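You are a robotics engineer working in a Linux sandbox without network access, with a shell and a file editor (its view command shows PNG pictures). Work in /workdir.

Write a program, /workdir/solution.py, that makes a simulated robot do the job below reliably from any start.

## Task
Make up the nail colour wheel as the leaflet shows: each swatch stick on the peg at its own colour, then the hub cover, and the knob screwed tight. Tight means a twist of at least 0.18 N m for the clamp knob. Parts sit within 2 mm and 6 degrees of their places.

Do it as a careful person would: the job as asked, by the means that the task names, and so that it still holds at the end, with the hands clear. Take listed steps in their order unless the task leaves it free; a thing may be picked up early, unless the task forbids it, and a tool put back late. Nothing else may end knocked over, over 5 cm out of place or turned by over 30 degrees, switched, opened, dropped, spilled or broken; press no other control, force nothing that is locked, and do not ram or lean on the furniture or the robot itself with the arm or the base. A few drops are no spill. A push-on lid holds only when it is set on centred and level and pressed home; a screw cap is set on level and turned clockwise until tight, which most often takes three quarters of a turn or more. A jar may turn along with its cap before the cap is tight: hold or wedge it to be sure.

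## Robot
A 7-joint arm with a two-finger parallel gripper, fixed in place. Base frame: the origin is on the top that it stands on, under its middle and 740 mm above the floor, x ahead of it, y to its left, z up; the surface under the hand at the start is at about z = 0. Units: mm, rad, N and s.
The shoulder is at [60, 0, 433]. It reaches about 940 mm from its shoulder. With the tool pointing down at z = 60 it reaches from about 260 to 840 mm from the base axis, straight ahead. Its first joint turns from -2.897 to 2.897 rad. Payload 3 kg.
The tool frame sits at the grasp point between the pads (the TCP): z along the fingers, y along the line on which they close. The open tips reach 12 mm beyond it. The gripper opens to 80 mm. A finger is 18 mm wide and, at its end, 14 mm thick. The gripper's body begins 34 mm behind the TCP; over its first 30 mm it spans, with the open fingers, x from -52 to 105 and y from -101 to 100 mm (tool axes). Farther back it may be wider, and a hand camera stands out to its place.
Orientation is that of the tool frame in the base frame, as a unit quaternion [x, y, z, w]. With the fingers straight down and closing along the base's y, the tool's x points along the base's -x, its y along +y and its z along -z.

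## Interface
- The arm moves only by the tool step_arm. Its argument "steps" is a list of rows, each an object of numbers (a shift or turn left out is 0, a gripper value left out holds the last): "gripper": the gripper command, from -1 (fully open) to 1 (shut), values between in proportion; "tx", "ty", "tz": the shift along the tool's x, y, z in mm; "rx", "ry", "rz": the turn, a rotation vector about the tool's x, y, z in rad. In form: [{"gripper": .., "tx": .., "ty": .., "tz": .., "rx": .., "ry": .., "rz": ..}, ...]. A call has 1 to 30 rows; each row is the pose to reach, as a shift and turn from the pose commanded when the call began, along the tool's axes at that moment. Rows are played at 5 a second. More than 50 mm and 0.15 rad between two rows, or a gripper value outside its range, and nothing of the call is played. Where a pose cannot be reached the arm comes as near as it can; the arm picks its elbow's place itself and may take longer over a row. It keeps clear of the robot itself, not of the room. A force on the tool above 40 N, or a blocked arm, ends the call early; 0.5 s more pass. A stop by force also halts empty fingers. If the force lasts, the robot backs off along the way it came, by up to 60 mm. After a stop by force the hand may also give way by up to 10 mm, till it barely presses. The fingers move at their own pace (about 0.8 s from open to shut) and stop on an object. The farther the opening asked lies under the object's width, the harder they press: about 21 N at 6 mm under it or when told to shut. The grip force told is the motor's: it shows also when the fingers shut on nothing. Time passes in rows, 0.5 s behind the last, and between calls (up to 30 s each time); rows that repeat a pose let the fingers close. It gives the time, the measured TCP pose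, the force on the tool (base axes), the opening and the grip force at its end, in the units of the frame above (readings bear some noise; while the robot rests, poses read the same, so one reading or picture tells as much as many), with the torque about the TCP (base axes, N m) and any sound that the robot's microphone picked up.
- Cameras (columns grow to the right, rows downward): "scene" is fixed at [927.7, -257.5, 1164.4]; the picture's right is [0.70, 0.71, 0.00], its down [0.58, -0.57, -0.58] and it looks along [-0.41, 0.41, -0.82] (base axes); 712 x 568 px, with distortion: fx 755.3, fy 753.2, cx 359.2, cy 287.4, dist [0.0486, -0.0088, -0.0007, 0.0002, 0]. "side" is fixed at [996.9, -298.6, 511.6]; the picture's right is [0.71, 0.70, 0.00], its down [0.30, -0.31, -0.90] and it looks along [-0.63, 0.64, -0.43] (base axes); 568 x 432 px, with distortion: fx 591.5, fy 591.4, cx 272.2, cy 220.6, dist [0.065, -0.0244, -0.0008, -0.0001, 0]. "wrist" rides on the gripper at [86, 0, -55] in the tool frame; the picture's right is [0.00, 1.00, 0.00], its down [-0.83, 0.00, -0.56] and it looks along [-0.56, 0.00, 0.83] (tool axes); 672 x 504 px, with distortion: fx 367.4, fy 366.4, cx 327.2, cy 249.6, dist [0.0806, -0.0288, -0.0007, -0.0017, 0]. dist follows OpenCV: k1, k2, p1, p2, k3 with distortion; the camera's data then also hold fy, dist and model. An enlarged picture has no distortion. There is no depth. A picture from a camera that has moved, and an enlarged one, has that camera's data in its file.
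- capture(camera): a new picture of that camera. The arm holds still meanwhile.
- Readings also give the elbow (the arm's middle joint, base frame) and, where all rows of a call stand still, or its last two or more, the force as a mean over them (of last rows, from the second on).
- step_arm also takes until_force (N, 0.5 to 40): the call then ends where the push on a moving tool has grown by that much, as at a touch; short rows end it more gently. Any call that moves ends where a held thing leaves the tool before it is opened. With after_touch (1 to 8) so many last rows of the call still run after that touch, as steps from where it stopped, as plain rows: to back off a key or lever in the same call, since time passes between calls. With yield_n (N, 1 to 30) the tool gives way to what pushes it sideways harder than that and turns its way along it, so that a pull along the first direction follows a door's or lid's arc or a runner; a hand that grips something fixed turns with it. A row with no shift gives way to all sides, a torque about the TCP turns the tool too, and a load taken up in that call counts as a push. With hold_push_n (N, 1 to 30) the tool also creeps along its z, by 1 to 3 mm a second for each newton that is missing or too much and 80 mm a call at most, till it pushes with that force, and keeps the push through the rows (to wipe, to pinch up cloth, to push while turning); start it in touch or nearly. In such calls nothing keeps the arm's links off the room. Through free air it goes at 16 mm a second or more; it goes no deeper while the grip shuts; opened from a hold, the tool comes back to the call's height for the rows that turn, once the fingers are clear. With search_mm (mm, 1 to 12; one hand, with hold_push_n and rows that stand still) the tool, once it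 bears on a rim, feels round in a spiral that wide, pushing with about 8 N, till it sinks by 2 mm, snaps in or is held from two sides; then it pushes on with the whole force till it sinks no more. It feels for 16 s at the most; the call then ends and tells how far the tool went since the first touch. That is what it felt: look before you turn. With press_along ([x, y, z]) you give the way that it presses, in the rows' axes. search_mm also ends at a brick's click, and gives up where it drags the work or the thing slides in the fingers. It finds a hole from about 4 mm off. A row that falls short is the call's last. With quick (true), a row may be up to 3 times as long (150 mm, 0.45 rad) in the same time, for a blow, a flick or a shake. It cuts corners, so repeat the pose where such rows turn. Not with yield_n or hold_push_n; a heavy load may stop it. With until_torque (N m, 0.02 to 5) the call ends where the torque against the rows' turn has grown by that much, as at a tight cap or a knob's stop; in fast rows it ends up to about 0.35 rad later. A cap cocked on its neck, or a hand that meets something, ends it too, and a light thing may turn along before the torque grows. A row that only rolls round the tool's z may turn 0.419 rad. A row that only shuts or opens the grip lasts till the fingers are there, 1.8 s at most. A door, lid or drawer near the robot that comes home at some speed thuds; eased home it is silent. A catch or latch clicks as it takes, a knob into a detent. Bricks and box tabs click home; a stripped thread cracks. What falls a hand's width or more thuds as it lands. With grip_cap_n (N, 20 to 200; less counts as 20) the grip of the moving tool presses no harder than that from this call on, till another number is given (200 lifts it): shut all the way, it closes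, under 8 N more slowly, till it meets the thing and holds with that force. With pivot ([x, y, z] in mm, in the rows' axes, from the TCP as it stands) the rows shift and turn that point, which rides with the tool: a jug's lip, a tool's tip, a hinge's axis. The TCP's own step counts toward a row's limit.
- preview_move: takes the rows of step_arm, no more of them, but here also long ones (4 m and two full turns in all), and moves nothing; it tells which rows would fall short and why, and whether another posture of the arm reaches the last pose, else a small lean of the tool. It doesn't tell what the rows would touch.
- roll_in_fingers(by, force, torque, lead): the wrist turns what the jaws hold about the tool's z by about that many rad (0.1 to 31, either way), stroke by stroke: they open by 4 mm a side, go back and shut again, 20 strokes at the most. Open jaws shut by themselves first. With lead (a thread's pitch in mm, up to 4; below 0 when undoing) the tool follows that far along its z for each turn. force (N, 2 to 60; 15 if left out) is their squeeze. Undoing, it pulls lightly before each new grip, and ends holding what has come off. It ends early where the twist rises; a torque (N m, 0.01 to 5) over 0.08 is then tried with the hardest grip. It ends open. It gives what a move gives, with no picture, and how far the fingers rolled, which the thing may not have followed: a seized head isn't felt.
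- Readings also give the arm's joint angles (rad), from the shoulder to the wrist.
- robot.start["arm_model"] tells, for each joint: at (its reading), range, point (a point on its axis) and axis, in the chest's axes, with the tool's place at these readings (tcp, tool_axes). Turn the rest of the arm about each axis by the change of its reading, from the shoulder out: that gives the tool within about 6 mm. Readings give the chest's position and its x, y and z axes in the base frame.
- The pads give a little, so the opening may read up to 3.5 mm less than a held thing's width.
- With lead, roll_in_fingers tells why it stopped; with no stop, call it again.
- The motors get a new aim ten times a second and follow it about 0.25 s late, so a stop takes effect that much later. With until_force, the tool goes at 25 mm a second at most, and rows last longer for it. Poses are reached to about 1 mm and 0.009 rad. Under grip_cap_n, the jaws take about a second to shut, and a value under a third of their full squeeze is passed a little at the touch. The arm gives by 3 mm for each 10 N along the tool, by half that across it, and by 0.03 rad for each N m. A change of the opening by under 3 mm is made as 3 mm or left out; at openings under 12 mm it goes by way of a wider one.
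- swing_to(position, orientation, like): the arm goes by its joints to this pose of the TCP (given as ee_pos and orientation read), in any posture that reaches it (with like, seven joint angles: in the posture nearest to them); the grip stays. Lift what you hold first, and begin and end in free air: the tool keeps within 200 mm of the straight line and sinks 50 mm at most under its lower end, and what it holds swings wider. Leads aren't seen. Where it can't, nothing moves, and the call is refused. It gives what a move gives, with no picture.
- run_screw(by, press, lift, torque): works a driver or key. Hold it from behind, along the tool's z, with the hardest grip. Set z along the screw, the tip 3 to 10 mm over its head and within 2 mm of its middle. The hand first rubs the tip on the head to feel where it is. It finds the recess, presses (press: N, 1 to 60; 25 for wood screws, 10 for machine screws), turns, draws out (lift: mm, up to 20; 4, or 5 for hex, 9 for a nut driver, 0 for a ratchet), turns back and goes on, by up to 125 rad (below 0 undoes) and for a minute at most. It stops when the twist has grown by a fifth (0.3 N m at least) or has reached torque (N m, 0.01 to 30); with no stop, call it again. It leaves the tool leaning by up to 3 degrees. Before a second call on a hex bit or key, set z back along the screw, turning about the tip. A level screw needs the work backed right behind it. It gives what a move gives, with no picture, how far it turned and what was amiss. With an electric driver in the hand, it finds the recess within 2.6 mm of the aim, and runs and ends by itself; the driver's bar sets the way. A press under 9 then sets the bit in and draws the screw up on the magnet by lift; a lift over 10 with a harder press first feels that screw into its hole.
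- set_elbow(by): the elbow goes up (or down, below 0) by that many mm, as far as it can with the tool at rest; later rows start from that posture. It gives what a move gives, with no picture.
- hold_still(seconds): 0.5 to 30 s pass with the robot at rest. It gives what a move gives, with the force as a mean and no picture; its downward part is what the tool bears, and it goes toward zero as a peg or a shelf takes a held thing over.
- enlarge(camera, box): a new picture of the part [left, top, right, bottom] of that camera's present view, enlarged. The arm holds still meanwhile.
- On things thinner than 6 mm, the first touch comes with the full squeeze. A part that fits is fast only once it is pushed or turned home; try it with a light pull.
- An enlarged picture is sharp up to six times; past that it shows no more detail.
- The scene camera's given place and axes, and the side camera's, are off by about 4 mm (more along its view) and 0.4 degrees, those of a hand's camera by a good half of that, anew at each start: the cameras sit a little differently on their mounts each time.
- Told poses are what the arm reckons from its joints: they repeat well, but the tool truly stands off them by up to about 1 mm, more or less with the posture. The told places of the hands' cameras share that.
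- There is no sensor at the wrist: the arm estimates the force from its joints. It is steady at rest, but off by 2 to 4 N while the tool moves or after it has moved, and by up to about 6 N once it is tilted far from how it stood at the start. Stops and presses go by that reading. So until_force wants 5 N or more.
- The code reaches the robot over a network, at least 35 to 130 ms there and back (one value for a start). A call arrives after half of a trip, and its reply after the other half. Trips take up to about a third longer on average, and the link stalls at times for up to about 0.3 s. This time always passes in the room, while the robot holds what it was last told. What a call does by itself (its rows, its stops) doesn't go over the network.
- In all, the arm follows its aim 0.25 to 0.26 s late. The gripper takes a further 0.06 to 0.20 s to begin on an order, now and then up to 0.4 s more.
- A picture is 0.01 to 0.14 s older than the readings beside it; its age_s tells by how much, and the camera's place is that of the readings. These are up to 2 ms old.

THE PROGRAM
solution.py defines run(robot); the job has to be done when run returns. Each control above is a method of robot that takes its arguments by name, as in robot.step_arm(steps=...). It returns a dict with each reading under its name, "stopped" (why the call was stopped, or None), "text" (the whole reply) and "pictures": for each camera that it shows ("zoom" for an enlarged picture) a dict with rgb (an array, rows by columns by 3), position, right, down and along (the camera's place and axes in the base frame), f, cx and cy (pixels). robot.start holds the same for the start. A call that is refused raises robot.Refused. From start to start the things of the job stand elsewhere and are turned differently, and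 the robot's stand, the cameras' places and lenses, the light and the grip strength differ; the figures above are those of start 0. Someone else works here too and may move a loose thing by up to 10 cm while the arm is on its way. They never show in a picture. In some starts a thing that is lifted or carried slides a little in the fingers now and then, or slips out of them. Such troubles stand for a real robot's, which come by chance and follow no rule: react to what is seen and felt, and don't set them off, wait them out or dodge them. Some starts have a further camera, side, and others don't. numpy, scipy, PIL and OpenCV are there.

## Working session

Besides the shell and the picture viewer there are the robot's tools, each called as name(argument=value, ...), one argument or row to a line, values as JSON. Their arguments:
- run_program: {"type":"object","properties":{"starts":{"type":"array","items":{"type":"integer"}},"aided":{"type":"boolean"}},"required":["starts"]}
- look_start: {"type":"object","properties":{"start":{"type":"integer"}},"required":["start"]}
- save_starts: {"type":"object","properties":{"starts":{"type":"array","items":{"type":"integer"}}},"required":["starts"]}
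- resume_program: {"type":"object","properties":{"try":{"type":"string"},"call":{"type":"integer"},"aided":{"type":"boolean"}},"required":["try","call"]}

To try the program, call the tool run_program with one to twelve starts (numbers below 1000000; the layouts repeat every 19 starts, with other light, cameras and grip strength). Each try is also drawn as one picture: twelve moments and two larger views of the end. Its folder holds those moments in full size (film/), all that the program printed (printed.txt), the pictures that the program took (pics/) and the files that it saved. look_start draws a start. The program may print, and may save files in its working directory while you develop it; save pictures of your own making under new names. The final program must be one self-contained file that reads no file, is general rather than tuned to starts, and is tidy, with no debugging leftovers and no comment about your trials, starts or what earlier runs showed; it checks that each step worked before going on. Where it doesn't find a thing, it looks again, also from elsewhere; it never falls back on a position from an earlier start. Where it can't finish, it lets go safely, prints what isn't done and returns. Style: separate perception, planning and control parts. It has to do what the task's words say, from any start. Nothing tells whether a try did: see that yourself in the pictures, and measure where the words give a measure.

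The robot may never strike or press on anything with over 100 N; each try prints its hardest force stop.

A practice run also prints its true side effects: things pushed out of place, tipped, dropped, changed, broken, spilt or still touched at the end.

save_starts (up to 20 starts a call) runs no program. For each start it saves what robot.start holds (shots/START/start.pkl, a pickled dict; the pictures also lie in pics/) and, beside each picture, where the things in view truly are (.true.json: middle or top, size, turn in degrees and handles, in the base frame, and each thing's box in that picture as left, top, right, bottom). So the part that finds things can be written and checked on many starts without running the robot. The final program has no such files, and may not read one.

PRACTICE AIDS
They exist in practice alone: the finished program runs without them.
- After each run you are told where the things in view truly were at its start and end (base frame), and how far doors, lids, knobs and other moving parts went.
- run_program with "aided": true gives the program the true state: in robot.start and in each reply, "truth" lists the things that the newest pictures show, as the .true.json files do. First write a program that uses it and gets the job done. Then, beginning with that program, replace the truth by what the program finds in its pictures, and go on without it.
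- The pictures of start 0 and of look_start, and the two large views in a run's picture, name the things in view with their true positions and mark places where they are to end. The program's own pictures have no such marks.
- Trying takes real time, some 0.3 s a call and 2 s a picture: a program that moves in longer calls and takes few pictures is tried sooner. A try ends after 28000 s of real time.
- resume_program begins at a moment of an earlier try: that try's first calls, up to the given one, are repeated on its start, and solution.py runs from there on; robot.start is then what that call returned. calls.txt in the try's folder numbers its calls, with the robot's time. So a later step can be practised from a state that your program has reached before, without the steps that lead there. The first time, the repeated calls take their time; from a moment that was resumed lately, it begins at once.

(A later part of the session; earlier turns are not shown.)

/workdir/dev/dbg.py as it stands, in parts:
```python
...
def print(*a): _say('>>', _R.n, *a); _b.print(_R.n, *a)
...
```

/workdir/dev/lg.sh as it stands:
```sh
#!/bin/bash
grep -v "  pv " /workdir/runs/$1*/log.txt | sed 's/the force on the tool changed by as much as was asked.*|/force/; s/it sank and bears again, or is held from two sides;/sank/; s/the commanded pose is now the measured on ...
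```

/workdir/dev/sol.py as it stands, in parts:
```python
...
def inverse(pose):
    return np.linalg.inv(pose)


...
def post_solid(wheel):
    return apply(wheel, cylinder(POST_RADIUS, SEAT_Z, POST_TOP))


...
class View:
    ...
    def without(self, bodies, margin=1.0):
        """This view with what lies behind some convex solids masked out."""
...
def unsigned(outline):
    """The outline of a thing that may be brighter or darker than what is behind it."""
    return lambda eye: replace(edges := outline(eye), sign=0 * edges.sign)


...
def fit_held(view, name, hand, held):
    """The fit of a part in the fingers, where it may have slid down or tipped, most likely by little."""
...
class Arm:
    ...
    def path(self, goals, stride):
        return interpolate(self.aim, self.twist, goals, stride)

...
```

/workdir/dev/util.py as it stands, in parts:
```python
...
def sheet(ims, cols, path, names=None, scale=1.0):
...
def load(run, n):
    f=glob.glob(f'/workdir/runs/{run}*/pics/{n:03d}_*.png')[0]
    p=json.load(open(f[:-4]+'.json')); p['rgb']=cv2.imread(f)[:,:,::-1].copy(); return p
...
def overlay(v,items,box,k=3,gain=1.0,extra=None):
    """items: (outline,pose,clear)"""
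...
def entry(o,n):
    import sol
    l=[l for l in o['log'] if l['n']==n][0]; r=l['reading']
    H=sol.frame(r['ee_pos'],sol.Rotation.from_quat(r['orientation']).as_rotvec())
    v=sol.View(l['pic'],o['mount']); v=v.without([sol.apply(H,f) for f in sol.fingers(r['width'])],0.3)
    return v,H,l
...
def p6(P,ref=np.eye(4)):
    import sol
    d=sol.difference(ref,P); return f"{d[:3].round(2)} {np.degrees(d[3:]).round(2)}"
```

```bash
cd /workdir && cat src/p1_see.py | sed -n 1,330p
```

```text
# ======================================================================================
# Perception
# ======================================================================================

class View:
    """A picture with its camera. `mount` corrects the camera's told pose."""

    def __init__(self, picture, mount=np.eye(4)):
        self.image = np.asarray(picture["rgb"], np.float32)
        axes = np.column_stack([picture["right"], picture["down"], picture["along"]])
        self.told = frame(picture["position"], Rotation.from_matrix(axes).as_rotvec())
        self.pose = self.told @ mount
        self.focal = np.array([picture["f"], picture.get("fy", picture["f"])], float)
        self.centre = np.array([picture["cx"], picture["cy"]], float)
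        self.distortion = np.array(picture.get("dist", np.zeros(5)), float)
        self.clear = np.zeros(self.image.shape[:2], np.uint8)
        self.clear[3:-3, 3:-3] = 1

    @property
    def eye(self):
        return self.pose[:3, 3]

    def project(self, points):
        local = (np.asarray(points, float) - self.eye) @ self.pose[:3, :3]
        depth = np.maximum(local[..., 2], 1.0)
        x, y = local[..., 0] / depth, local[..., 1] / depth
        k1, k2, p1, p2, k3 = self.distortion
        r2 = np.minimum(x * x + y * y, 2.5)
        gain = 1 + r2 * (k1 + r2 * (k2 + r2 * k3))
        bent = np.stack([x * gain + 2 * p1 * x * y + p2 * (r2 + 2 * x * x),
                         y * gain + 2 * p2 * x * y + p1 * (r2 + 2 * y * y)], -1)
        return np.clip(bent * self.focal + self.centre, -2e4, 2e4)

    def pixels_per_mm(self, points):
        return self.focal[0] / np.maximum((points - self.eye) @ self.pose[:3, 2], 1.0)

    def sample(self, pixels, layer=None):
        """The values of the picture, or of a layer of its size, at these pixels."""
        layer = self.image if layer is None else layer
        grid = np.atleast_2d(pixels[..., 0]), np.atleast_2d(pixels[..., 1])
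        values = cv2.remap(layer, *(g.astype(np.float32) for g in grid), cv2.INTER_LINEAR)
        return values.reshape(pixels.shape[:-1] + layer.shape[2:])

    def shows(self, points):
        return (self.sample(self.project(points), self.clear) > 0) & ~behind_plate(self.eye, points)

    def colour(self, points):
        """The median colour of those of the points that are in sight, or None."""
        seen = self.shows(points)
        return np.median(self.sample(self.project(points))[seen], axis=0) if seen.sum() > 2 else None

    def without(self, bodies, margin=1.0):
        """This view with what lies behind some convex solids masked out."""
        view = copy(self)
        view.clear = self.clear.copy()
        for points in bodies:
            outline = cv2.convexHull(np.round(self.project(points)).astype(np.int32))
            width = min(margin * self.pixels_per_mm(points.mean(0)), 20.0)
            cv2.fillConvexPoly(view.clear, outline, 0)
            cv2.polylines(view.clear, [outline], True, 0, int(2 * width) + 1)
        return view

    def from_above(self, middle, half, height, step):
        """The square round `middle` on a level plane: its points, colours and mask of sight."""
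        line = np.arange(-half, half + step / 2, step)
        x, y = np.meshgrid(middle[0] + line, middle[1] + line)
        points = np.stack([x, y, np.full_like(x, height)], -1)
        pixels = self.project(points)
        blur = 0.4 * step * self.pixels_per_mm(points.mean((0, 1)))
        smooth = cv2.GaussianBlur(self.image, (0, 0), float(np.clip(blur, 0.3, 4.0)))
        return points, self.sample(pixels, smooth), self.sample(pixels, self.clear)


@dataclass
class Edges:
    """Points on a thing's edges, in its own frame. `outward` points across the edge;
    `sign` is 1 where the inner side is the brighter one, -1 the darker one, 0 either."""
    point: np.ndarray
    tangent: np.ndarray
    outward: np.ndarray
    sign: np.ndarray
    feature: np.ndarray

    @staticmethod
    def of(feature, point, tangent, outward, sign, keep=True):
        point = np.asarray(point, float)
        count = len(point)
        edges = Edges(point, np.broadcast_to(tangent, point.shape), np.broadcast_to(outward, point.shape),
                      np.full(count, sign), np.full(count, feature, "U12"))
        return edges[np.broadcast_to(keep, count)]

    @staticmethod
    def join(pieces):
        return Edges(*map(np.concatenate, zip(*(vars(piece).values() for piece in pieces))))

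    def __getitem__(self, keep):
        return Edges(*(column[keep] for column in vars(self).values()))


def circle_edges(feature, eye, radius, z, sign, count, facing=(-1.0, 1.0)):
    """A level circle, or the part whose outer side faces the eye within the given cosines."""
    outward = unit((np.arange(count) + 0.5) * 2 * np.pi / count)
    point = radius * outward + [0, 0, z]
    sight = eye - point
    cosine = np.sum(sight * outward, 1) / np.linalg.norm(sight, axis=1)
    return Edges.of(feature, point, np.cross([0, 0, 1], outward), outward, sign,
                    (cosine >= facing[0]) & (cosine <= facing[1]))


def sight_radius(eye, points, z):
    """How far from the axis the lines of sight to some points pass at a height."""
    passing = points + (eye - points) * (z - points[:, 2:]) / (eye[2] - points[:, 2:])
    return np.hypot(passing[:, 0], passing[:, 1])


def wheel_edges(eye):
    pieces = [circle_edges("hub", eye, HUB_RADIUS - BEVEL / 2, SEAT_Z - BEVEL, 1, 120, (-1, -0.03)),
              circle_edges("rim", eye, RIM_INNER, SEAT_Z - BEVEL, -1, 120, (0.05, 1)),
              circle_edges("rim", eye, RIM_OUTER - BEVEL / 2, SEAT_Z - BEVEL, 0, 120, (-1, -0.3))]
    for index, side in product(range(len(COLOURS)), (-1, 1)):
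        along = unit((index + 0.5) * SECTOR + side * DIVIDER_HALF_ANGLE)
        point = np.arange(43.0, 71.0, 3.0)[:, None] * along + [0, 0, FLOOR_Z]
        radius = sight_radius(eye, point, SEAT_Z)
        pieces.append(Edges.of("divider", point, along, side * np.cross([0, 0, 1], along), 1,
                               (radius > HUB_RADIUS + 2) & (radius < RIM_INNER - 2)))
    return Edges.join(pieces)


def nail_edges(eye):
    """The outline of the nail's front, which is half of an ellipsoid."""
    pole = (eye - NAIL_MIDDLE) / NAIL_AXES
    size = np.linalg.norm(pole)
    first = np.cross([1.0, 0.0, 0.0], pole)
    first /= np.linalg.norm(first)
    second = np.cross(pole / size, first)
    angle = np.linspace(0, 2 * np.pi, 40, endpoint=False)[:, None]
    ring = pole / size ** 2 + np.sqrt(1 - size ** -2) * (np.cos(angle) * first + np.sin(angle) * second)
    tangent = (np.cos(angle) * second - np.sin(angle) * first) * NAIL_AXES
    outward = ring / NAIL_AXES
    return Edges.of("nail", NAIL_MIDDLE + ring * NAIL_AXES, tangent / np.linalg.norm(tangent, axis=1)[:, None],
                    outward / np.linalg.norm(outward, axis=1)[:, None], 0, ring[:, 0] > -0.2)


def stick_edges(eye):
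    across = np.linspace(-3.0, 3.0, 5)
    end_z = BEVEL - BAR_THICKNESS if eye[0] < BAR_END else 0.0
    pieces = [circle_edges("hole", eye, HOLE_RADIUS, 0.0, -1, 14), nail_edges(eye),
              Edges.of("end", [(BAR_END, y, end_z) for y in across], (0, 1, 0), (-1, 0, 0), 1),
              Edges.of("root", [(NAIL_ROOT, y, 0.0) for y in across], (0, 1, 0), (1, 0, 0), 0)]
    for side in (-1, 1):
        z = BEVEL - BAR_THICKNESS if side * eye[1] > BAR_HALF_WIDTH else 0.0
        points = [(x, side * BAR_HALF_WIDTH, z) for x in np.arange(-3.0, 46.0, 3.0)]
        pieces.append(Edges.of("side", points, (1, 0, 0), (0, side, 0), 1))
    return Edges.join(pieces)


def unsigned(outline):
    """The outline of a thing that may be brighter or darker than what is behind it."""
    return lambda eye: replace(edges := outline(eye), sign=0 * edges.sign)


def only(outline, *features):
    return lambda eye: (edges := outline(eye))[np.isin(edges.feature, features)]


def cover_edges(eye):
    disc_z = -BOSS_HEIGHT - BEVEL
    return Edges.join([circle_edges("disc", eye, COVER_RADIUS - BEVEL, disc_z, 0, 60, (-1, -0.03)),
                       circle_edges("disc", eye, COVER_RADIUS - BEVEL, disc_z, 1, 60, (0.1, 1)),
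                       circle_edges("boss", eye, BOSS_RADIUS - BEVEL, -BEVEL, 1, 36, (0.1, 1)),
                       circle_edges("bore", eye, BORE_RADIUS, 0.0, -1, 20)])


def knob_edges(eye):
    skirt = circle_edges("skirt", eye, KNOB_RADIUS, -KNOB_GRIP_HEIGHT, 0, 48, (0.15, 1))
    collar = circle_edges("skirt", eye, COLLAR_RADIUS, -KNOB_HEIGHT, 0, 28, (0.15, 1))
    return Edges.join([circle_edges("top", eye, KNOB_RADIUS, 0.0, -1, 48, (-1, 0.0)),
                       skirt[sight_radius(eye, skirt.point, -KNOB_HEIGHT) > COLLAR_RADIUS],
                       collar[sight_radius(eye, collar.point, -KNOB_GRIP_HEIGHT) > KNOB_RADIUS]])


@dataclass
class Matches:
    """Where a view shows the edges of a thing."""
    view: View
    edges: Edges
    pixel: np.ndarray
    normal: np.ndarray
    scale: np.ndarray
    strength: np.ndarray

    @property
    def found(self):
        return self.strength > 0.018

    def errors(self, pose):
        """How far, in mm, the thing's edges at this pose lie from the ones seen. The nail's
        outline counts for less, since its sheen blurs it."""
        offset = self.view.project(apply(pose, self.edges.point)) - self.pixel
        return np.sum(offset * self.normal, 1) / self.scale * np.where(self.edges.feature == "nail", 0.6, 1.0)


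def edges_in_view(view, outline, pose):
    """A thing's edges that are in sight, with their pixels and outward normals in the picture."""
    edges = outline(apply(inverse(pose), view.eye))
    edges = edges[view.shows(apply(pose, edges.point))] if len(edges.point) else edges
    pixel = view.project(apply(pose, edges.point))
    along = view.project(apply(pose, edges.point + 0.2 * edges.tangent)) - pixel
    across = view.project(apply(pose, edges.point + 0.2 * edges.outward)) - pixel
    normal = along[:, ::-1] * [-1, 1] / (np.linalg.norm(along, axis=1)[:, None] + 1e-9)
    return edges, pixel, normal * np.where(np.sum(normal * across, 1) < 0, -1, 1)[:, None]


def edge_strength(slope, sign):
    """The strength of an edge from the outward slopes of the three colours."""
    rise = slope @ np.array([0.25, 0.3, 0.45], np.float32)
    return np.linalg.norm(slope, axis=-1) * (sign * rise <= 0)


def match_edges(view, outline, pose, reach):
    """Looks for each edge up to `reach` mm to either side of where the pose puts it."""
    edges, pixel, normal = edges_in_view(view, outline, pose)
    scale = view.pixels_per_mm(apply(pose, edges.point))
    if len(pixel) == 0:
        return Matches(view, edges, pixel, normal, scale, np.zeros(0))
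    span = max(reach * float(np.median(scale)), 2.0)
    steps = np.arange(-np.ceil(span) - 2, np.ceil(span) + 2.1, 0.5)
    line = pixel[:, None] + steps[:, None] * normal[:, None]
    along = normal[:, None, ::-1] * [-1, 1]
    profile = np.mean([view.sample(line + shift * along) for shift in (-1.5, -0.5, 0.5, 1.5)], axis=0)
    slope = 2 * gaussian_filter1d(profile, 1.6, axis=1, order=1) / (profile.mean(1, keepdims=True) + 25)
    strength = edge_strength(slope, edges.sign[:, None])
    before, at, after = strength[:, :-2], strength[:, 1:-1], strength[:, 2:]
    peak = (at >= before) & (at > after) & (np.abs(steps[1:-1]) <= span)
    rating = peak * at * np.exp(-(steps[1:-1] / span) ** 2)
    best = np.arange(len(pixel)), rating.argmax(1)
    curve = np.minimum(before[best] - 2 * at[best] + after[best], -1e-6)
    offset = steps[1:-1][best[1]] + np.clip(0.25 * (before[best] - after[best]) / curve, -0.25, 0.25)
    return Matches(view, edges, pixel + offset[:, None] * normal, normal, scale, peak[best] * at[best])


@dataclass
class Fit:
    """A fitted pose. Of its edges, the share `in_sight` could be looked for; of those, the pictures
    bear out the share `quality` in all, and `support` by feature. `evidence` grows with the number
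    and the contrast of the edges borne out."""
    pose: np.ndarray
    quality: float = 0.0
    in_sight: float = 0.0
    evidence: float = 0.0
    support: dict = field(default_factory=dict)

    @property
    def rating(self):
        return self.quality * min(1.0, self.in_sight / 0.8)

    def bears_out(self, **least):
        return all(self.support.get(feature, 0.0) >= share for feature, share in least.items())


def judge(views, outline, pose):
    """How well some views bear a pose out."""
    features, strength, total = [], [], 0
    for view in views:
        matches = match_edges(view, outline, pose, 1.2)
        good = matches.found & (np.abs(matches.errors(pose)) < np.maximum(0.45, 0.9 / matches.scale))
        features.append(matches.edges.feature)
        strength.append(good * matches.strength)
        total += len(outline(apply(inverse(pose), view.eye)).point)
    features, strength = np.concatenate(features), np.concatenate(strength)
    if len(features) < 8:
        return Fit(pose)
    names, counts = np.unique(features, return_counts=True)
    shares = [float(np.mean(strength[features == name] > 0)) for name in names]
    clarity = [np.mean((strength / (strength + 0.08))[features == name]) for name in names]
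    return Fit(pose, float(np.average(shares, weights=counts ** 0.5)), len(features) / total,
               float(clarity @ counts ** 0.5), dict(zip(map(str, names), shares)))


def fit_pose(views, outline, guess, spread, reaches=(2.5, 1.5, 0.8)):
    """Refines a pose. `spread` tells how far it may be off along and about the thing's axes."""
    spread = np.array(spread, float)
    free = np.flatnonzero(spread)

    def moved(values):
        change = np.zeros(6)
        change[free] = values * spread[free]
        return guess @ frame(change[:3], change[3:])

    def errors(values):
        pose = moved(values)
        return np.concatenate([matches.errors(pose) for matches in matched])

    values = np.zeros(len(free))
    for reach in reaches:
        matched = [match_edges(view, outline, moved(values), reach) for view in views]
        found = np.concatenate([matches.found for matches in matched])
        if found.sum() < 8:
            return Fit(guess)
        noise = np.maximum(0.2 * reach, 0.3 / np.concatenate([matches.scale for matches in matched]))
        for _ in range(5):
            error = errors(values)
            slopes = np.column_stack([errors(values + 1e-3 * step) - error for step in np.eye(len(free))]) / 1e-3
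            weight = found / (noise ** 2 + error ** 2) / 3
            values = values - np.linalg.solve(slopes.T @ (weight[:, None] * slopes) + np.eye(len(free)),
                                              slopes.T @ (weight * error) + values)
    return judge(views, outline, moved(values))


def best_nearby(view, outline, guess, changes, blur):
    """Of the poses `guess @ change`, the one whose edges meet the most edges in the picture."""
    edges, _, normal = edges_in_view(view, outline, guess)
    if len(normal) < 8:
        return guess
    sigma = max(blur * view.pixels_per_mm(guess[:3, 3]), 1.0)
    smooth = cv2.GaussianBlur(np.log(view.image + 25), (0, 0), sigma)
    poses = guess @ np.array(changes)
    pixels = view.project(edges.point @ poses[:, :3, :3].transpose(0, 2, 1) + poses[:, None, :3, 3])
    slope = view.sample(pixels + sigma * normal, smooth) - view.sample(pixels - sigma * normal, smooth)
    strength = edge_strength(slope, edges.sign) * (view.sample(pixels, view.clear) > 0)
    weight = np.array([np.sum(edges.feature == name) for name in edges.feature]) ** -0.5
    return poses[np.argmax((strength / (strength + 0.25)) @ weight)]


def edge_maps(view, middle, half, height, step, directions):
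    """On a level plane: its points, and how clear an edge is for each outward direction and sign."""
    points, colours, clear = view.from_above(middle, half, height, step)
    inside = cv2.erode(clear, np.ones((5, 5), np.uint8))
    colours = np.log(colours + 25)
    slope_x, slope_y = (cv2.Sobel(colours, cv2.CV_32F, *order) / 8 for order in ((1, 0), (0, 1)))
```

```bash
cd /workdir && cat src/p1_see.py | sed -n 330,640p; sed -n 135,185p runs/041_start62/log.txt | sed 's/the force on the tool changed by as much as was asked.*|/force/' | cut -c1-200
```

```text
    slope_x, slope_y = (cv2.Sobel(colours, cv2.CV_32F, *order) / 8 for order in ((1, 0), (0, 1)))
    total = np.sqrt(np.sum(slope_x ** 2 + slope_y ** 2, -1)) + 1e-6
    maps = {}
    for index in range(directions):
        x, y, _ = unit(index * 2 * np.pi / directions).astype(np.float32)
        aligned = (edge_strength(x * slope_x + y * slope_y, 1) / total) ** 6 * total / (total + 0.04)
        maps[index, 1] = cv2.dilate(aligned * inside, np.ones((3, 3), np.uint8))
    for index in range(directions):
        maps[index, -1] = maps[(index + directions // 2) % directions, 1]
        maps[index, 0] = np.maximum(maps[index, 1], maps[index, -1])
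    return points, maps


def search_outline(view, shape, height, middle, half, count, step=1.25, directions=24):
    """Level poses, best first, at which a view shows a shape within a square of a level plane."""
    pad, tile = int(90 / step), int(shape.tile / step)
    points, maps = edge_maps(view, middle, half + pad * step, height, step, directions)
    best, best_yaw = np.zeros(points.shape[:2], np.float32), np.zeros(points.shape[:2])
    last = len(points) - pad
    for top, left, yaw in product(range(pad, last, tile), range(pad, last, tile), shape.yaws):
        bottom, right = min(top + tile, last), min(left + tile, last)
        centre = points[(top + bottom) // 2, (left + right) // 2]
        pose = level(centre, yaw) @ frame(-np.array(shape.middle))
        edges = shape.outline(apply(inverse(pose), view.eye))
        rays = apply(pose, edges.point) - view.eye
        on_plane = view.eye + rays * (height - view.eye[2]) / rays[:, 2:]
        shifts = np.clip(np.round((on_plane - centre)[:, :2] / step), -pad, pad).astype(int)
        angles = np.arctan2(edges.outward[:, 1], edges.outward[:, 0]) + yaw
        indices = np.round(angles * directions / (2 * np.pi)).astype(int) % directions
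        score = sum(maps[index, sign][top + y:bottom + y, left + x:right + x]
                    for (x, y), index, sign in zip(shifts, indices, edges.sign)) / len(shifts)
        best_yaw[top:bottom, left:right][score > best[top:bottom, left:right]] = yaw
        best[top:bottom, left:right] = np.maximum(best[top:bottom, left:right], score)
    return [level(points[spot], best_yaw[spot]) @ frame(-np.array(shape.middle))
            for spot in peaks(best, 0.3, int(11 / step), count)]


def peaks(score, least, spacing, count):
    """The places (row, column) of a map's highest separate peaks."""
    score, places = score.copy(), []
    while len(places) < count and score.max() > least:
        row, column = np.unravel_index(score.argmax(), score.shape)
        places.append((row, column))
        cv2.circle(score, (int(column), int(row)), spacing, 0.0, -1)
    return places


def tint(colours):
    """Brightness and two colour contrasts, on a scale on which the light only adds a constant."""
    red, green, blue = np.moveaxis(np.log(np.asarray(colours, np.float32) + 0.12), -1, 0)
    return np.stack([0.25 * (red + green + blue), red - green, 0.5 * (red + green) - blue], -1)


def spot_wheel(view, middle=(300.0, 0.0), half=850.0, step=3.0):
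    """The likeliest places of the ring of colours in a view, as (likeness, pose)."""
    points, colours, clear = view.from_above(middle, half, FLOOR_Z + 3, step)
    tints = tint(colours / max(np.percentile(view.image, 90), 1.0))
    line = np.arange(-round(RIM_INNER / step), round(RIM_INNER / step) + 1) * step
    x, y = np.meshgrid(line, line)
    ring = ((np.hypot(x, y) > HUB_RADIUS + 3) & (np.hypot(x, y) < RIM_INNER - 3)).astype(np.float32)
    mean_of = ring / ring.sum()
    variance = np.sum(cv2.filter2D(tints ** 2, -1, mean_of) - cv2.filter2D(tints, -1, mean_of) ** 2, -1)
    seen = cv2.filter2D(clear.astype(np.float32), -1, mean_of) > 0.6
    best, best_yaw = np.zeros(seen.shape, np.float32), np.zeros(seen.shape)
    for yaw in np.arange(0, 2 * np.pi, SECTOR / 3):
        sector = np.round((yaw - np.arctan2(y, x)) / SECTOR).astype(int) % len(COLOURS)
        pattern = tint(list(COLOURS.values()))[sector]
        pattern = pattern - np.sum(pattern * mean_of[..., None], (0, 1))
        pattern /= np.sqrt(np.sum(pattern ** 2 * mean_of[..., None]))
        score = sum(cv2.filter2D(tints[..., k], -1, pattern[..., k] * mean_of) for k in range(3))
        score *= seen / np.sqrt(np.maximum(variance, 0) + 0.03)
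        best_yaw[score > best] = yaw
        best = np.maximum(best, score)
    return [(float(best[spot]), level(points[spot] * [1, 1, 0], best_yaw[spot]))
            for spot in peaks(best, 0.55, int(60 / step), 3)]


def nearby(shift, turn=0.0, steps=4):
    """Level changes of pose on a grid of shifts and turns up to the given sizes."""
    shifts = np.linspace(-shift, shift, 2 * steps + 1)
    turns = np.linspace(-turn, turn, 5) if turn else [0.0]
    return [level((x, y, 0.0), yaw) for x, y, yaw in product(shifts, shifts, turns)]


def past_parts(view, wheel, seated):
    """The view without the wheel's post and the parts that are on the wheel."""
    return view.without([post_solid(wheel), *(solid for name in seated for solid in solids(name, seat(wheel, name)))])


def fit_empty_wheel(view, guess):
    """The wheel's fit in a view that shows all of it, from a rough guess."""
    spots = spot_wheel(view, guess[:2, 3], 150.0, 2.0)
    if not spots:
        return Fit(guess)
    guess = best_nearby(past_parts(view, spots[0][1], []), wheel_edges, spots[0][1], nearby(5.0, 0.1), 1.0)
    return fit_pose([past_parts(view, guess, [])], wheel_edges, guess,
                    (4, 4, 3, 0.008, 0.008, 0.05), (3.0, 2.0, 1.2, 0.8))


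def calibrate(sights):
    """The hand camera's mount, the wheel's pose and the misfit in mm, from pairs of the camera's
    told pose and the wheel's pose seen from it. The wheel stands level on the table."""
    start = level(sights[-1][1][:3, 3] * [1, 1, 0], heading(sights[-1][1]))
    spread = np.array([3, 3, 3, 0.005, 0.005, 0.005, 50, 50, 0.1])
    noise = np.array([0.25, 0.25, 0.25, 0.002, 0.002, 0.001])

    def poses(values):
        change = values * spread
        return frame(change[:3], change[3:6]), start @ level((*change[6:8], 0.0), change[8])

    def misfits(values):
        mount, wheel = poses(values)
        return np.array([difference(wheel, told @ mount @ inverse(told) @ seen) for told, seen in sights])

    best = least_squares(lambda values: np.r_[values, np.ravel(misfits(values) / noise)], np.zeros(9)).x
    return *poses(best), max(np.abs(misfits(best)[:, :3]).max(), np.abs(best[:6]).max() / 5)


@dataclass(frozen=True)
class Shape:
    """What is needed to find one kind of loose part."""
    outline: callable
    thickness: float
    supports: tuple = (BOARD_TOP, 0.0)
    yaws: tuple = (0.0,)
    middle: tuple = (0.0, 0.0, 0.0)
    tile: float = 40.0
    least: float = 0.74
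    play: tuple = (1.5, 0.5, 1.0, 0.01, 0.02, 0.0)


FINGERS_SHADOW = corners((20.0, -BAR_HALF_WIDTH, 0.0), (44.0, BAR_HALF_WIDTH, 0.0))
STICK = Shape(stick_edges, BAR_THICKNESS, supports=(RAIL_TOP, BOARD_TOP, 0.0), yaws=tuple(np.arange(72) * np.pi / 36),
              middle=(38.0, 0.0, 0.0), tile=300.0, play=(1.5, 0.5, 1.0, 0.1, 0.03, 0.01))
COVER = Shape(cover_edges, COVER_HEIGHT, least=0.7)
KNOB = Shape(knob_edges, KNOB_HEIGHT, least=0.8)
SHAPES = {**dict.fromkeys(COLOURS, STICK), "cover": COVER, "knob": KNOB}


def find_parts(view, shape, middle, half, count):
    """Fits of the parts of one shape that a view shows within a square, best first."""
    spread = (3.0, 3.0, 1.0, 0.0, 0.0, 0.08 if len(shape.yaws) > 1 else 0.0)
    fits = [fit_pose([view], shape.outline, guess, spread, (2.5, 1.5)) for support in shape.supports
            for guess in search_outline(view, shape, support + shape.thickness, middle, half, count)]
    found = {}
    for fit in sorted(fits, key=lambda fit: -fit.rating):
        place = apply(fit.pose, shape.middle)
        pixel = view.project(place)
        if fit.rating >= shape.least and all(apart(pixel, other) > 12 * view.pixels_per_mm(place) for other in found):
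            found[tuple(pixel)] = fit
    return list(found.values())


def colour_mismatch(view, pose):
    """How unlike each of the colours a stick's nail is, allowing for shade and gloss."""
    nail = view.colour(apply(pose, [(x, y, 2.0) for x in np.arange(55.0, 70.0, 2.0) for y in (-3.5, -1.2, 1.2, 3.5)]))
    bar = view.colour(apply(pose, [(x, y, 0.0) for x in np.arange(36.0, 49.0, 2.0) for y in (-2.0, 0.0, 2.0)]))
    if nail is None or bar is None:
        return {}
    paint = (np.array(list(COLOURS.values())) * [1.0, 1.04, 1.12]) ** 2.2
    mismatch = [np.linalg.norm((np.exp(shade) * (paint + gloss)) ** (1 / 2.2) - nail / (bar + 1), axis=1)
                + 0.06 * shade ** 2
                for shade, gloss in product(np.linspace(-1.8, 1.2, 21), (0.01, 0.025, 0.05, 0.08, 0.12))]
    return dict(zip(COLOURS, np.min(mismatch, axis=0)))


def may_be(view, pose, name):
    """Whether a stick's nail may have this colour."""
    mismatch = colour_mismatch(view, pose)
    return bool(mismatch) and mismatch[name] < min(mismatch.values()) + 0.1


def sight_parts(view, shapes, middle, half):
    """What a view shows within a square, as (doubt, name, pose) for each name that a part may have."""
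    sightings = []
    for shape in shapes:
        for fit in find_parts(view, shape, middle, half, 14 if shape is STICK else 3):
            names = (colour_mismatch(view, fit.pose) if shape is STICK
                     else {name: 0.0 for name in SHAPES if SHAPES[name] is shape})
            sightings += [(mismatch + 0.5 * (1 - fit.rating), name, fit.pose) for name, mismatch in names.items()]
    return sightings


def same_part(a, b):
    """Whether two sightings are of one part, though they may differ about its height."""
    return apart(a[:3, 3], b[:3, 3]) < 32 and abs(apply(inverse(a), b[:3, 3])[1]) < 14


def in_a_seat(pose, wheel, seated):
    return any(close(at_height(pose, 0.0), at_height(seat(wheel, name), 0.0), 10.0, 0.15) for name in seated)


def name_parts(sightings, last_known):
    """Gives each name to one part at most, the clearest cases first."""
    def doubt(sighting):
        value, name, pose = sighting
        return value - 0.12 * (name in last_known and same_part(last_known[name], pose))

    named = {}
    for sighting in sorted(sightings, key=doubt):
        _, name, pose = sighting
        if doubt(sighting) < 0.3 and name not in named and not any(same_part(pose, other) for other in named.values()):
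            named[name] = pose
    return named


def colours_agree(view, wheel):
    """Whether the colours in sight fit this turn of the wheel better than any other."""
    white, seen = max(np.percentile(view.image, 90), 1.0), {}
    for index in range(len(COLOURS)):
        colour = view.colour(apply(wheel, [radius * unit(side - index * SECTOR) + [0, 0, FLOOR_Z] for radius, side
                                           in product(np.arange(50.0, 68.0, 3.0), (-0.18, -0.15, 0.15, 0.18))]))
        if colour is not None:
            seen[index] = tint(colour / white)
    if len(seen) < 3:
        return False
    paints = tint(list(COLOURS.values()))
    unlike = [np.var(np.array(list(seen.values())) - np.roll(paints, turn, axis=0)[list(seen)], axis=0).sum()
              for turn in range(len(COLOURS))]
    return np.argmin(unlike) == 0


def track_wheel(view, guess, seated):
    """The wheel's pose near a guess, or None."""
    for shift in (0.0, 5.0, 14.0):
        pose = best_nearby(past_parts(view, guess, seated), wheel_edges, guess,
                           nearby(shift, shift / 150, 6 if shift else 0), shift / 7)
        fit = fit_pose([past_parts(view, pose, seated)], wheel_edges, pose,
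                       (2.0, 2.0, 0.5, 0.002, 0.002, 0.02), (2.0, 1.2, 0.7))
        if fit.bears_out(divider=0.6, rim=0.45) and colours_agree(past_parts(view, fit.pose, seated), fit.pose):
            return level(fit.pose[:3, 3], heading(fit.pose))
    return None


def find_wheel(view, guess, seated):
    """The wheel's pose, or None, where it may have been shifted and turned a good way from a guess."""
    rims = search_outline(view, Shape(only(wheel_edges, "hub", "rim"), 0.0, middle=(0.0, 0.0, SEAT_Z)),
                          SEAT_Z, guess[:2, 3], 130.0, 2)
    for place, turn in product([*rims, guess], sorted(np.arange(-6, 7) * 0.12, key=abs)):
        wheel = track_wheel(view, level(place[:3, 3], heading(guess) + turn), seated)
        if wheel is not None:
            return wheel
    return None


def identify(view, name, last_known):
    """The pose of a part in a close view of where it was last seen, or None."""
    shape = SHAPES[name]
    named = name_parts(sight_parts(view, [shape], apply(last_known[name], shape.middle), 60.0), last_known)
    if name not in named:
        return None
    return fit_pose([view], shape.outline, named[name], (1.0, 1.0, 0.5, 0.0, 0.0, 0.02), (1.2, 0.7)).pose


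def identify_askew(views, name, near, wheel, seated):
    """The fit of a part that may lie tilted and at any height, from views that differ, or None."""
    shape = replace(SHAPES[name], outline=unsigned(SHAPES[name].outline))
    spread = (3.0, 3.0, 8.0, 0.1, 0.2, 0.08 if name in COLOURS else 0.0)
    fits = []
    for view, support in product(views, np.arange(0.0, 45.0, 7.0)):
        for guess in search_outline(view, shape, support + shape.thickness, near, 70.0, 8):
            fit = fit_pose([view], shape.outline, guess, spread, (3.0, 2.0, 1.2))
            if fit.quality > 0.6 and (name not in COLOURS or (
                    may_be(view, fit.pose, name) and not in_a_seat(fit.pose, wheel, seated))):
                fits.append(fit_pose(views, shape.outline, fit.pose, spread, (4.0, 2.5, 1.5, 0.8)))
    return max((fit for fit in fits if fit.rating > 0.7), key=lambda fit: fit.evidence, default=None)


def fit_held(view, name, hand, held):
    """The fit of a part in the fingers, where it may have slid down or tipped, most likely by little."""
    def merit(fit):
        change = difference(hand @ held, fit.pose)
        return fit.evidence * (1 - 0.02 * abs(change[2]) - abs(change[4]))

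    shape, outline = SHAPES[name], unsigned(SHAPES[name].outline)
    if name in COLOURS:
        view = view.without([apply(hand @ held, FINGERS_SHADOW)], 0.3)
    slides = [frame((0, 0, z)) for z in np.arange(-9.0, 4.0, 0.5)]
    guesses = [best_nearby(view, outline, hand @ tipped(held, tip), slides, 0.5) for tip in np.linspace(-0.4, 0.4, 25)]
    stayed, *slipped = (fit_pose([view], outline, guess, shape.play, (1.5, 1.0, 0.6))
                        for guess in [hand @ held, *guesses])
    best = max(slipped, key=merit)
    return stayed if merit(stayed) > 0.95 * merit(best) else best


def fit_seated(views, name, wheel):
    """How well some views bear out that a part is in its seat."""
    outline = unsigned(only(stick_edges, "nail", "root", "side") if name in COLOURS else SHAPES[name].outline)
    return fit_pose(views, outline, seat(wheel, name), (0.4, 0.4, 0.3, 0.0, 0.0, 0.01), (1.2, 0.7))


def knob_gap(view, wheel):
    """How far above its seat the knob stands on the post, or None if it is not seen there.
    Only its top counts, since the cover mirrors its foot."""
    outline, place = unsigned(only(knob_edges, "top")), seat(wheel, "knob")
    fit = max((fit_pose([view], outline, raised(place, z), (0.2, 0.2, 1.5, 0.0, 0.0, 0.0), (1.5, 0.8))
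               for z in np.arange(-1.0, 15.0, 1.5)), key=lambda fit: fit.evidence)
    return fit.pose[2, 3] - place[2, 3] if fit.quality > 0.6 else None


def sits_right(view, name, wheel):
    if name == "knob":
        gap = knob_gap(view, wheel)
        return gap is not None and gap < THREAD_TRAVEL + 1.5
    return fit_seated([view.without([post_solid(wheel)])], name, wheel).quality > 0.7


  389 sits_right True white 0.01 grey +0.13
  393 track_wheel [ 0.4  0.  -0.2] [ 0.   0.  -0.1]
  398 track_wheel [-0.3 -0.3 -0.3] [0. 0. 0.]
  398 fit_seated red q=0.96 nai:1.00 roo:0.90 sid:0.94
  398 fit_seated orange q=0.95 nai:0.98 roo:1.00 sid:0.90
  398 fit_seated yellow q=0.97 nai:1.00 roo:1.00 sid:0.94
  398 fit_seated green q=0.89 nai:1.00 roo:1.00 sid:0.75
  398 fit_seated teal q=1.00 nai:1.00 roo:1.00 sid:1.00
  398 fit_seated blue q=0.84 nai:1.00 roo:0.90 sid:0.69
  398 fit_seated purple q=0.97 nai:1.00 roo:1.00 sid:0.94
  398 fit_seated pink q=0.98 nai:1.00 roo:1.00 sid:0.96
  398 fit_seated brown q=0.96 nai:1.00 roo:1.00 sid:0.91
  398 fit_seated black q=0.86 nai:1.00 roo:1.00 sid:0.69
  398 fit_seated grey q=0.91 nai:1.00 roo:0.50 sid:1.00
  398 fit_seated white q=0.85 nai:1.00 roo:0.80 sid:0.75
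  grasp cover [ 0.1  1.6 -1.8] [ 12.  12. -93.] 38 -0.01
  407 identify cover [ 41.6 266.4  40.9] [ 0.1 -0.2 -0.1] [ 0.  0. -0.]
  grasp cover [ 0.1  1.6 -1.8] [ 12.  12. -93.] 38 -0.01
  415 fit_held [ 0.2 -0.8  0.9] [-0.  0. -0.] q=0.89 bor:1.00 bos:0.73 dis:0.89
  415 track_wheel [0.2 0.4 0.3] [ 0.  0. -0.]
  417 fit_held [-0.1 -0.1 -0.1] [ 0.1 -0.  -0. ] q=0.92 bor:1.00 bos:0.82 dis:0.92
  417 track_wheel [-0.1 -0.  -0.1] [0. 0. 0.]
   [419 647s step_arm] [203.5, 513.4, 75.3] F=[-0.7, -0.1, 0.3] T=[0.07, -0.02, -0.03] w=27.1 row 4: force 
   [420 655s step_arm] [202.3, 511.0, 47.4] F=[-0.8, -0.9, -0.6] T=[-0.01, 0.07, 0.06] w=27.1 row 5: it sank and bears again, or is held from two sides; the commanded pose is now the measured one  | 
  424 track_wheel [ 0.4 -1.2  0.1] [ 0.  0. -0.]
  424 fit_seated cover q=0.89 bos:0.89 dis:0.88
  424 sits_right True cover
  grasp knob [ 1.4 -0.7 -4.5] [   9.  -15. -116.] 42 1.04
  433 identify knob [500.6 681.2  40.1] [-0.9 -0.2  0.6] [ 0.  0. -0.]
  grasp knob [ 1.4 -0.7 -4.5] [   9.  -15. -116.] 42 1.04
  443 fit_held [ 0.  -0.6  0.3] [-0.  -0.4 -0. ] q=0.55 ski:0.84 top:0.26
>> 443 knob: it was not made out in the fingers
  445 fit_held [-0.1 -0.7  0.7] [-0.1 -4.4 -0. ] q=0.68 ski:0.83 top:0.53
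  445 track_wheel [-0.   0.2  0.1] [0. 0. 0.]
  447 fit_held [ 0.4  0.  -0.4] [ 0.1 -0.2  0. ] q=0.59 ski:0.79 top:0.42
>> 447 knob: it was not made out in the fingers
   miss 450 [12.7 22.1 -1.7] [ 0. -0.  0.] [483.8 664.   99.2] 1.03 [1.012, 1.45, 0.014, 0.538, -0.084, 1.196, -0.988]
   miss 453 [13.5 21.1 -1.3] [-0.1 -0.2  0.2] [485.1 663.7  98.9] 1.03 [1.018, 1.463, -0.012, 0.517, -0.051, 1.204, -0.997]
>> 453 knob: the arm did not get there: out of reach
  457 fit_held [-0.6 -0.2 -0.3] [-0.  -0.4 -0. ] q=0.61 ski:0.94 top:0.28
  457 track_wheel [-0.1 -0.3 -0.1] [0. 0. 0.]
  459 fit_held [ 0.3 -0.1  1.1] [0.1 1.6 0. ] q=0.67 ski:1.00 top:0.37
  459 track_wheel [0.1 0.  0.1] [ 0.  0. -0.]
   [461 713s step_arm] [202.4, 511.3, 84.2] F=[-1.7, -0.8, 0.6] T=[-0.04, -0.24, 0.01] w=32.7 row 4: force 
   [462 718s step_arm] [204.8, 510.4, 78.9] F=[-0.9, -2.1, 0.7] T=[0.13, -0.14, 0.05] w=32.7 row 5: it sank and bears again, or is held from two sides; the commanded pose is now the measured one  | 
  466 track_wheel [-0.1  0.1  0. ] [0. 0. 0.]
  466 knob_gap 6.67
  466 sits_right True knob
  473 track_wheel [ 0.1 -0.1 -0. ] [0.  0.  0.1]
  473 knob_gap 6.91
  stroke True -0.02 70.2
```

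```bash
cd /workdir/dev && cat > /tmp/a.py <<'E'
import sys; sys.path.insert(0,'/workdir/dev')
from util import *; import sol
o=pickle.load(open('/workdir/runs/041_start62/out.pkl','rb'))
ims=[]
for n in (443,445,447,457):
    v,H,l=entry(o,n)
    vv=v.without([sol.post_solid(l['wheel'])])
    f=sol.fit_held(vv,'knob',H,l['held'])
    print(n,p6(l['held']),p6(sol.inverse(H)@f.pose),f.quality,f.support,f.in_sight)
    ims.append(overlay(v,[(sol.unsigned(sol.knob_edges),f.pose,vv)],(200,260,460,504),3,1.6))
sheet(ims,2,'/tmp/s.png',names=[443,445,447,457])
E
python3 /tmp/a.py | cut -c1-260; grep -h "fit_held.*top:" /workdir/runs/0{33,35,41}_*/log.txt | awk '{for(i=1;i<=NF;i++) if($i ~ /^q=/) printf "%s ", substr($i,3)}'
```

```text
443 [0.35 0.   2.3 ] [  -0.   -179.86   -0.  ] [ 0.32 -0.64  1.95] [  0.   179.76   0.05] 0.5526315789473684 {'skirt': 0.8421052631578947, 'top': 0.2631578947368421} 0.8260869565217391
445 [0.35 0.   2.3 ] [  -0.   -179.86   -0.  ] [ 0.46 -0.7   1.64] [ -0.01 175.74   0.19] 0.6777497395766887 {'skirt': 0.8333333333333334, 'top': 0.5263157894736842} 0.8222222222222222
447 [ 0.46 -0.7   1.64] [ -0.01 175.74   0.19] [ 0.03 -0.69  2.05] [ -0.   175.56   0.05] 0.5894903186008336 {'skirt': 0.7857142857142857, 'top': 0.42105263157894735} 0.7333333333333333
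457 [ 0.46 -0.7   1.64] [ -0.01 175.74   0.19] [ 1.02 -0.89  1.98] [ -0.01 175.32   0.21] 0.6111111111111112 {'skirt': 0.9444444444444444, 'top': 0.2777777777777778} 0.8
0.97 0.91 0.88 1.00 0.85 0.85 1.00 0.94 0.94 0.91 0.94 0.85 0.89 0.80 1.00 0.91 0.65 0.66 1.00 0.90 0.91 0.91 1.00 0.97 0.91 0.94 0.97 0.88 0.91 1.00 0.88 0.85 0.89 0.94 1.00 0.94 0.94 0.94 0.86 0.80 0.91 0.94 1.00 0.97 1.00 0.97 0.97 0.97 0.55 0.68 0.59 0.61 0.67 0.97 0.97 0.97 0.97 0.94 0.97 0.83 0.92 1.00 1.00 0.91 0.97 0.88 0.97 
```

View /tmp/s.png

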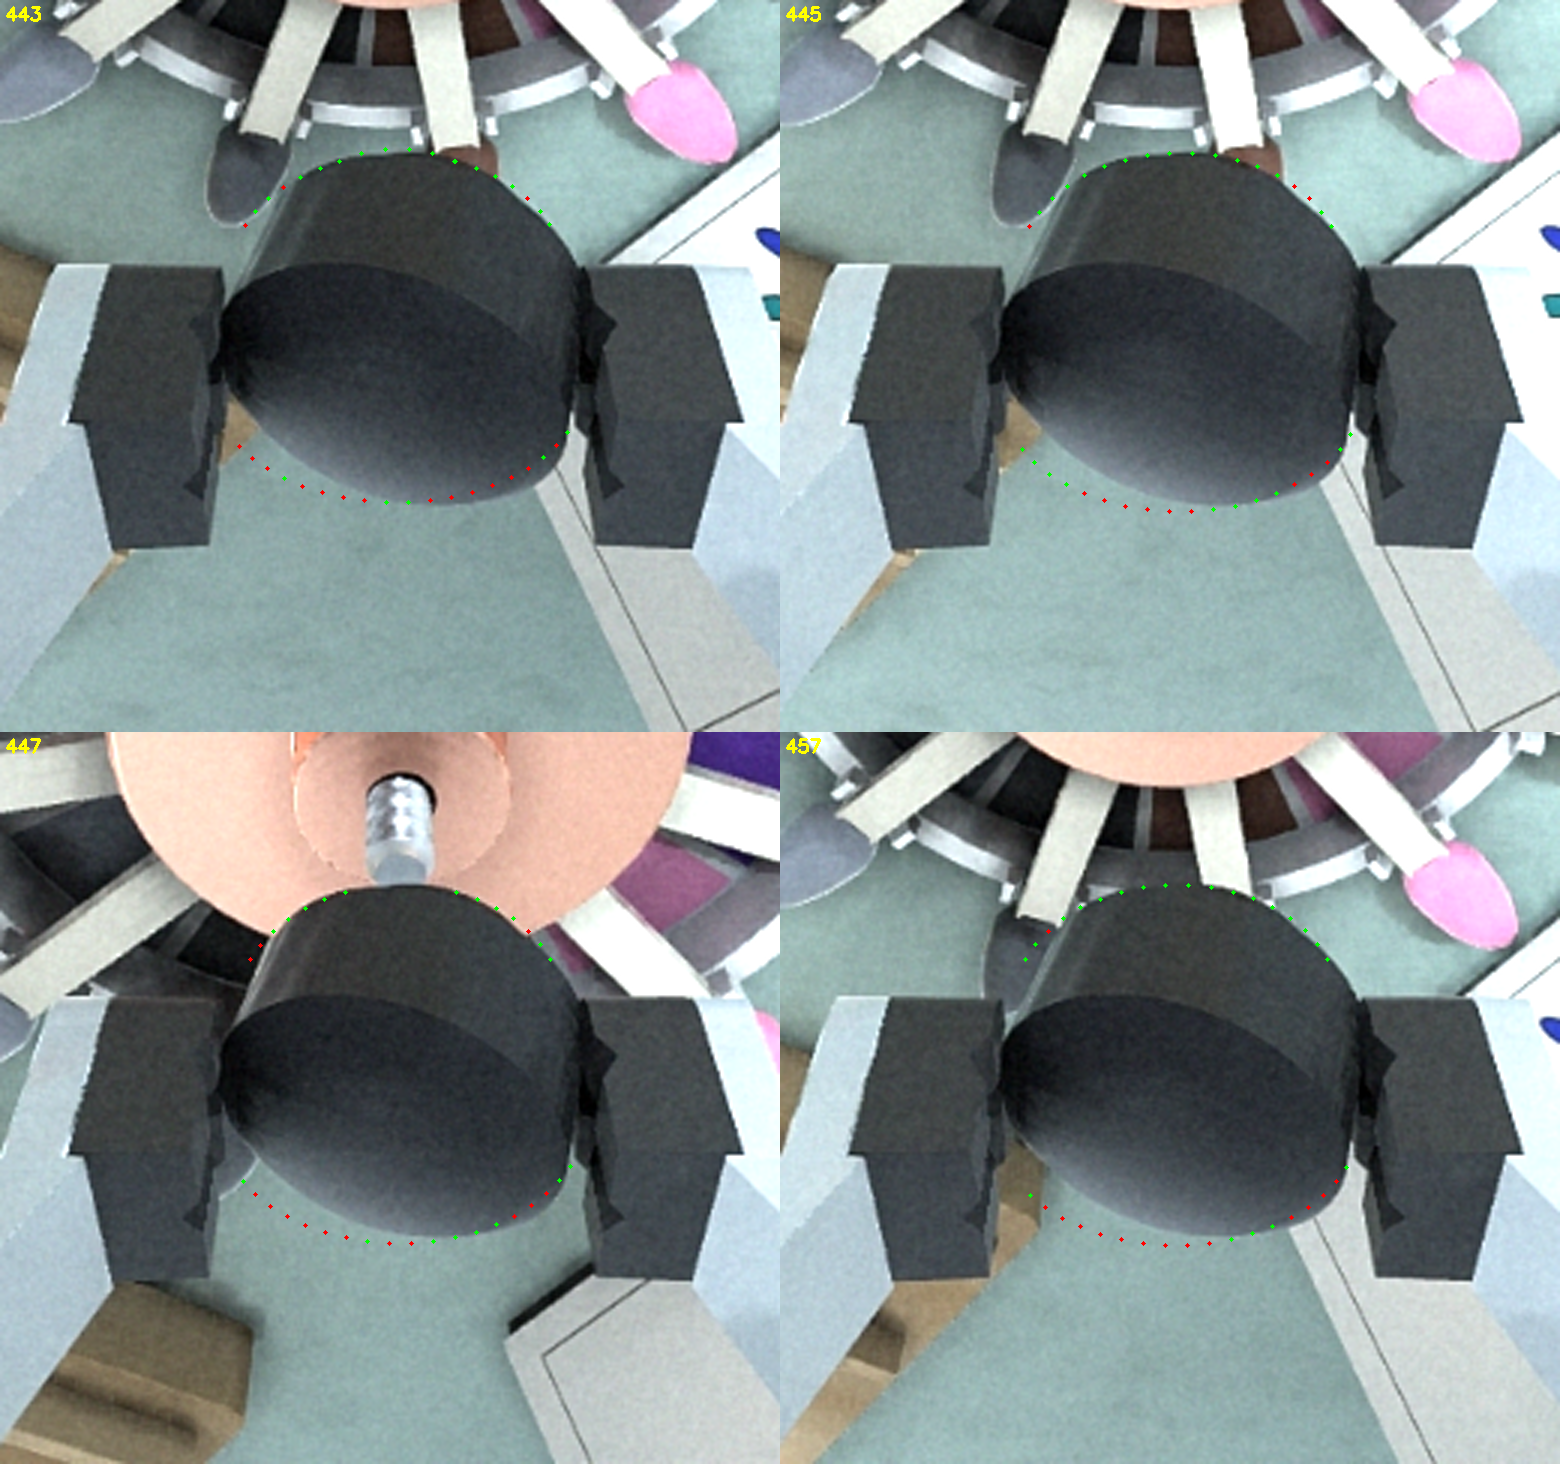

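```bash
cd /workdir && cat dev/t_held.py; for d in runs/041_* runs/035_*; do echo "$d $(grep -E 'stroke False' $d/log.txt | awk '{printf "%s ",$3}') | $(grep knob_gap $d/log.txt | tail -4 | awk '{printf "%s ",$3}')"; done; ls runs/041_start62; tail -5 runs/041_start62/printed.txt
```

```text
import sys,pickle,inspect; sys.path.insert(0,'dev')
import os; os.environ['OMP_NUM_THREADS']='1'; os.environ['OPENBLAS_NUM_THREADS']='1'
from sol import *; from util import *
import sol
from multiprocessing import Pool
cv2.setNumThreads(1)
D=pickle.load(open('dev/held.pkl','rb'))
IDX=sorted(set([32,57,61,62,69,70,211,212,239,273,294,315,341,373,390,405,406,485,486,507,508,557,558,559,611,614,616,617,620,621,624,625,626,627,632,633,636,637,642,643,671,682,683,686,687,712,721,722,771,772,789]+list(range(0,len(D),8)))) if len(sys.argv)<2 else range(len(D))
def view(d):
    v=View(d['pic'],d['mount']).without([apply(d['H'],f) for f in fingers(d['width'])],0.3)
    return v.without([post_solid(d['wheel'])])
def one(i):
    d=D[i]; a=d['name'] if 'name' in inspect.signature(fit_held).parameters else SHAPES[d['name']]
    f=fit_held(view(d),a,d['H'],d['held0'])
    mid={'cover':(0,0,-COVER_HEIGHT/2),'knob':(0,0,-KNOB_HEIGHT/2)}.get(d['name'],(38.6,0,-0.5))
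    return i,np.degrees(tilt(f.pose)),apply(f.pose,mid)-d['truth']['centre'],f.quality,difference(d['H']@d['held0'],f.pose),np.degrees(tilt(d['H']@d['held0']))
if __name__=='__main__':
    with Pool(os.cpu_count()) as p: R=p.map(one,IDX)
    bad=0
    for i,t,e,q,df,t0 in R:
        d=D[i]
        if abs(t-d['truth']['tilt'])>3 or np.abs(e).max()>2.2 or q<0.62:
            bad+=1; print(i,d['run'],d['n'],d['name'],'lean',round(np.degrees(lean_of(d['held0']))),'tilt',round(t,1),'true',d['truth']['tilt'],'stay',round(t0,1),e.round(1),round(q,2),df[:3].round(1),np.degrees(df[3:]).round(1))
    print(bad,len(R))
    print('true tips', sorted([abs(D[i]['truth']['tilt']-round(t0)) for i,t,e,q,df,t0 in R])[-40:])
runs/041_start27 0.08 0.31 0.28  | -0.41 -0.64 -0.54 -0.71 
runs/041_start58 0.18 0.3 0.41  | -0.48 -0.59 -0.62 -0.58 
runs/041_start60 0.25 0.34 0.38  | -0.4 -0.39 -0.45 -0.63 
runs/041_start61 0.15 0.22 0.29  | -0.45 -0.46 -0.44 -0.43 
runs/041_start62 0.21 0.43 0.5  | -0.44 -0.48 -0.48 -0.5 
runs/041_start63 0.13 0.11 0.19 0.36  | -0.37 -0.48 -0.45 -0.38 
runs/041_start64 0.42 0.36 0.43  | -0.57 -0.36 -0.38 -0.43 
runs/041_start65 0.31 0.23 0.3  | -0.59 -0.61 -0.64 -0.36 
runs/041_start66 0.36 0.24 0.33  | -0.51 -0.67 -0.44 -0.43 
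runs/041_start67 0.35 0.36 0.31  | -0.61 -0.72 -0.73 -0.71 
runs/041_start68 0.28 0.18 0.25  | -0.5 -0.54 -0.55 -0.56 
runs/041_start71 0.32 0.38 0.49  | -0.48 -0.52 -0.39 -0.54 
runs/035_start27  | 
runs/035_start38 0.05 0.23 0.42  | -0.22 -0.46 -0.5 -0.52 
runs/035_start40 0.0 0.18 0.21 0.44  | -0.39 -0.53 -0.54 -0.59 
runs/035_start44 0.0 0.16 0.42 0.31  | -0.36 -0.47 -0.4 -0.48 
runs/035_start46 0.26 0.17 0.13 0.21 0.23 0.23  | -0.71 -0.73 -0.71 -0.73 
runs/035_start47 0.18 0.31 0.39  | -0.37 -0.44 -0.5 -0.48 
runs/035_start48  | 
runs/035_start49 0.02 -0.03 0.13 0.46 0.19  | -0.23 -0.45 -0.61 -0.56 
runs/035_start50 0.25 0.2 0.23  | -0.54 -0.21 -0.21 -0.25 
runs/035_start52 -0.05 0.02 0.23 0.19 0.19 0.26 0.27  | -0.55 -0.59 -0.62 -0.52 
runs/035_start54 0.28 0.4 0.44  | -0.56 -0.5 -0.48 -0.46 
runs/035_start58  | 
calls.txt
film
film.png
log.txt
out.pkl
pics
printed.txt
solution.py
447 knob: it was not made out in the fingers
453 knob: the arm did not get there: out of reach
543 tightening: the wheel was not seen where it had been
554 the knob bore a twist of 0.38 N m
556 the wheel is made up
```

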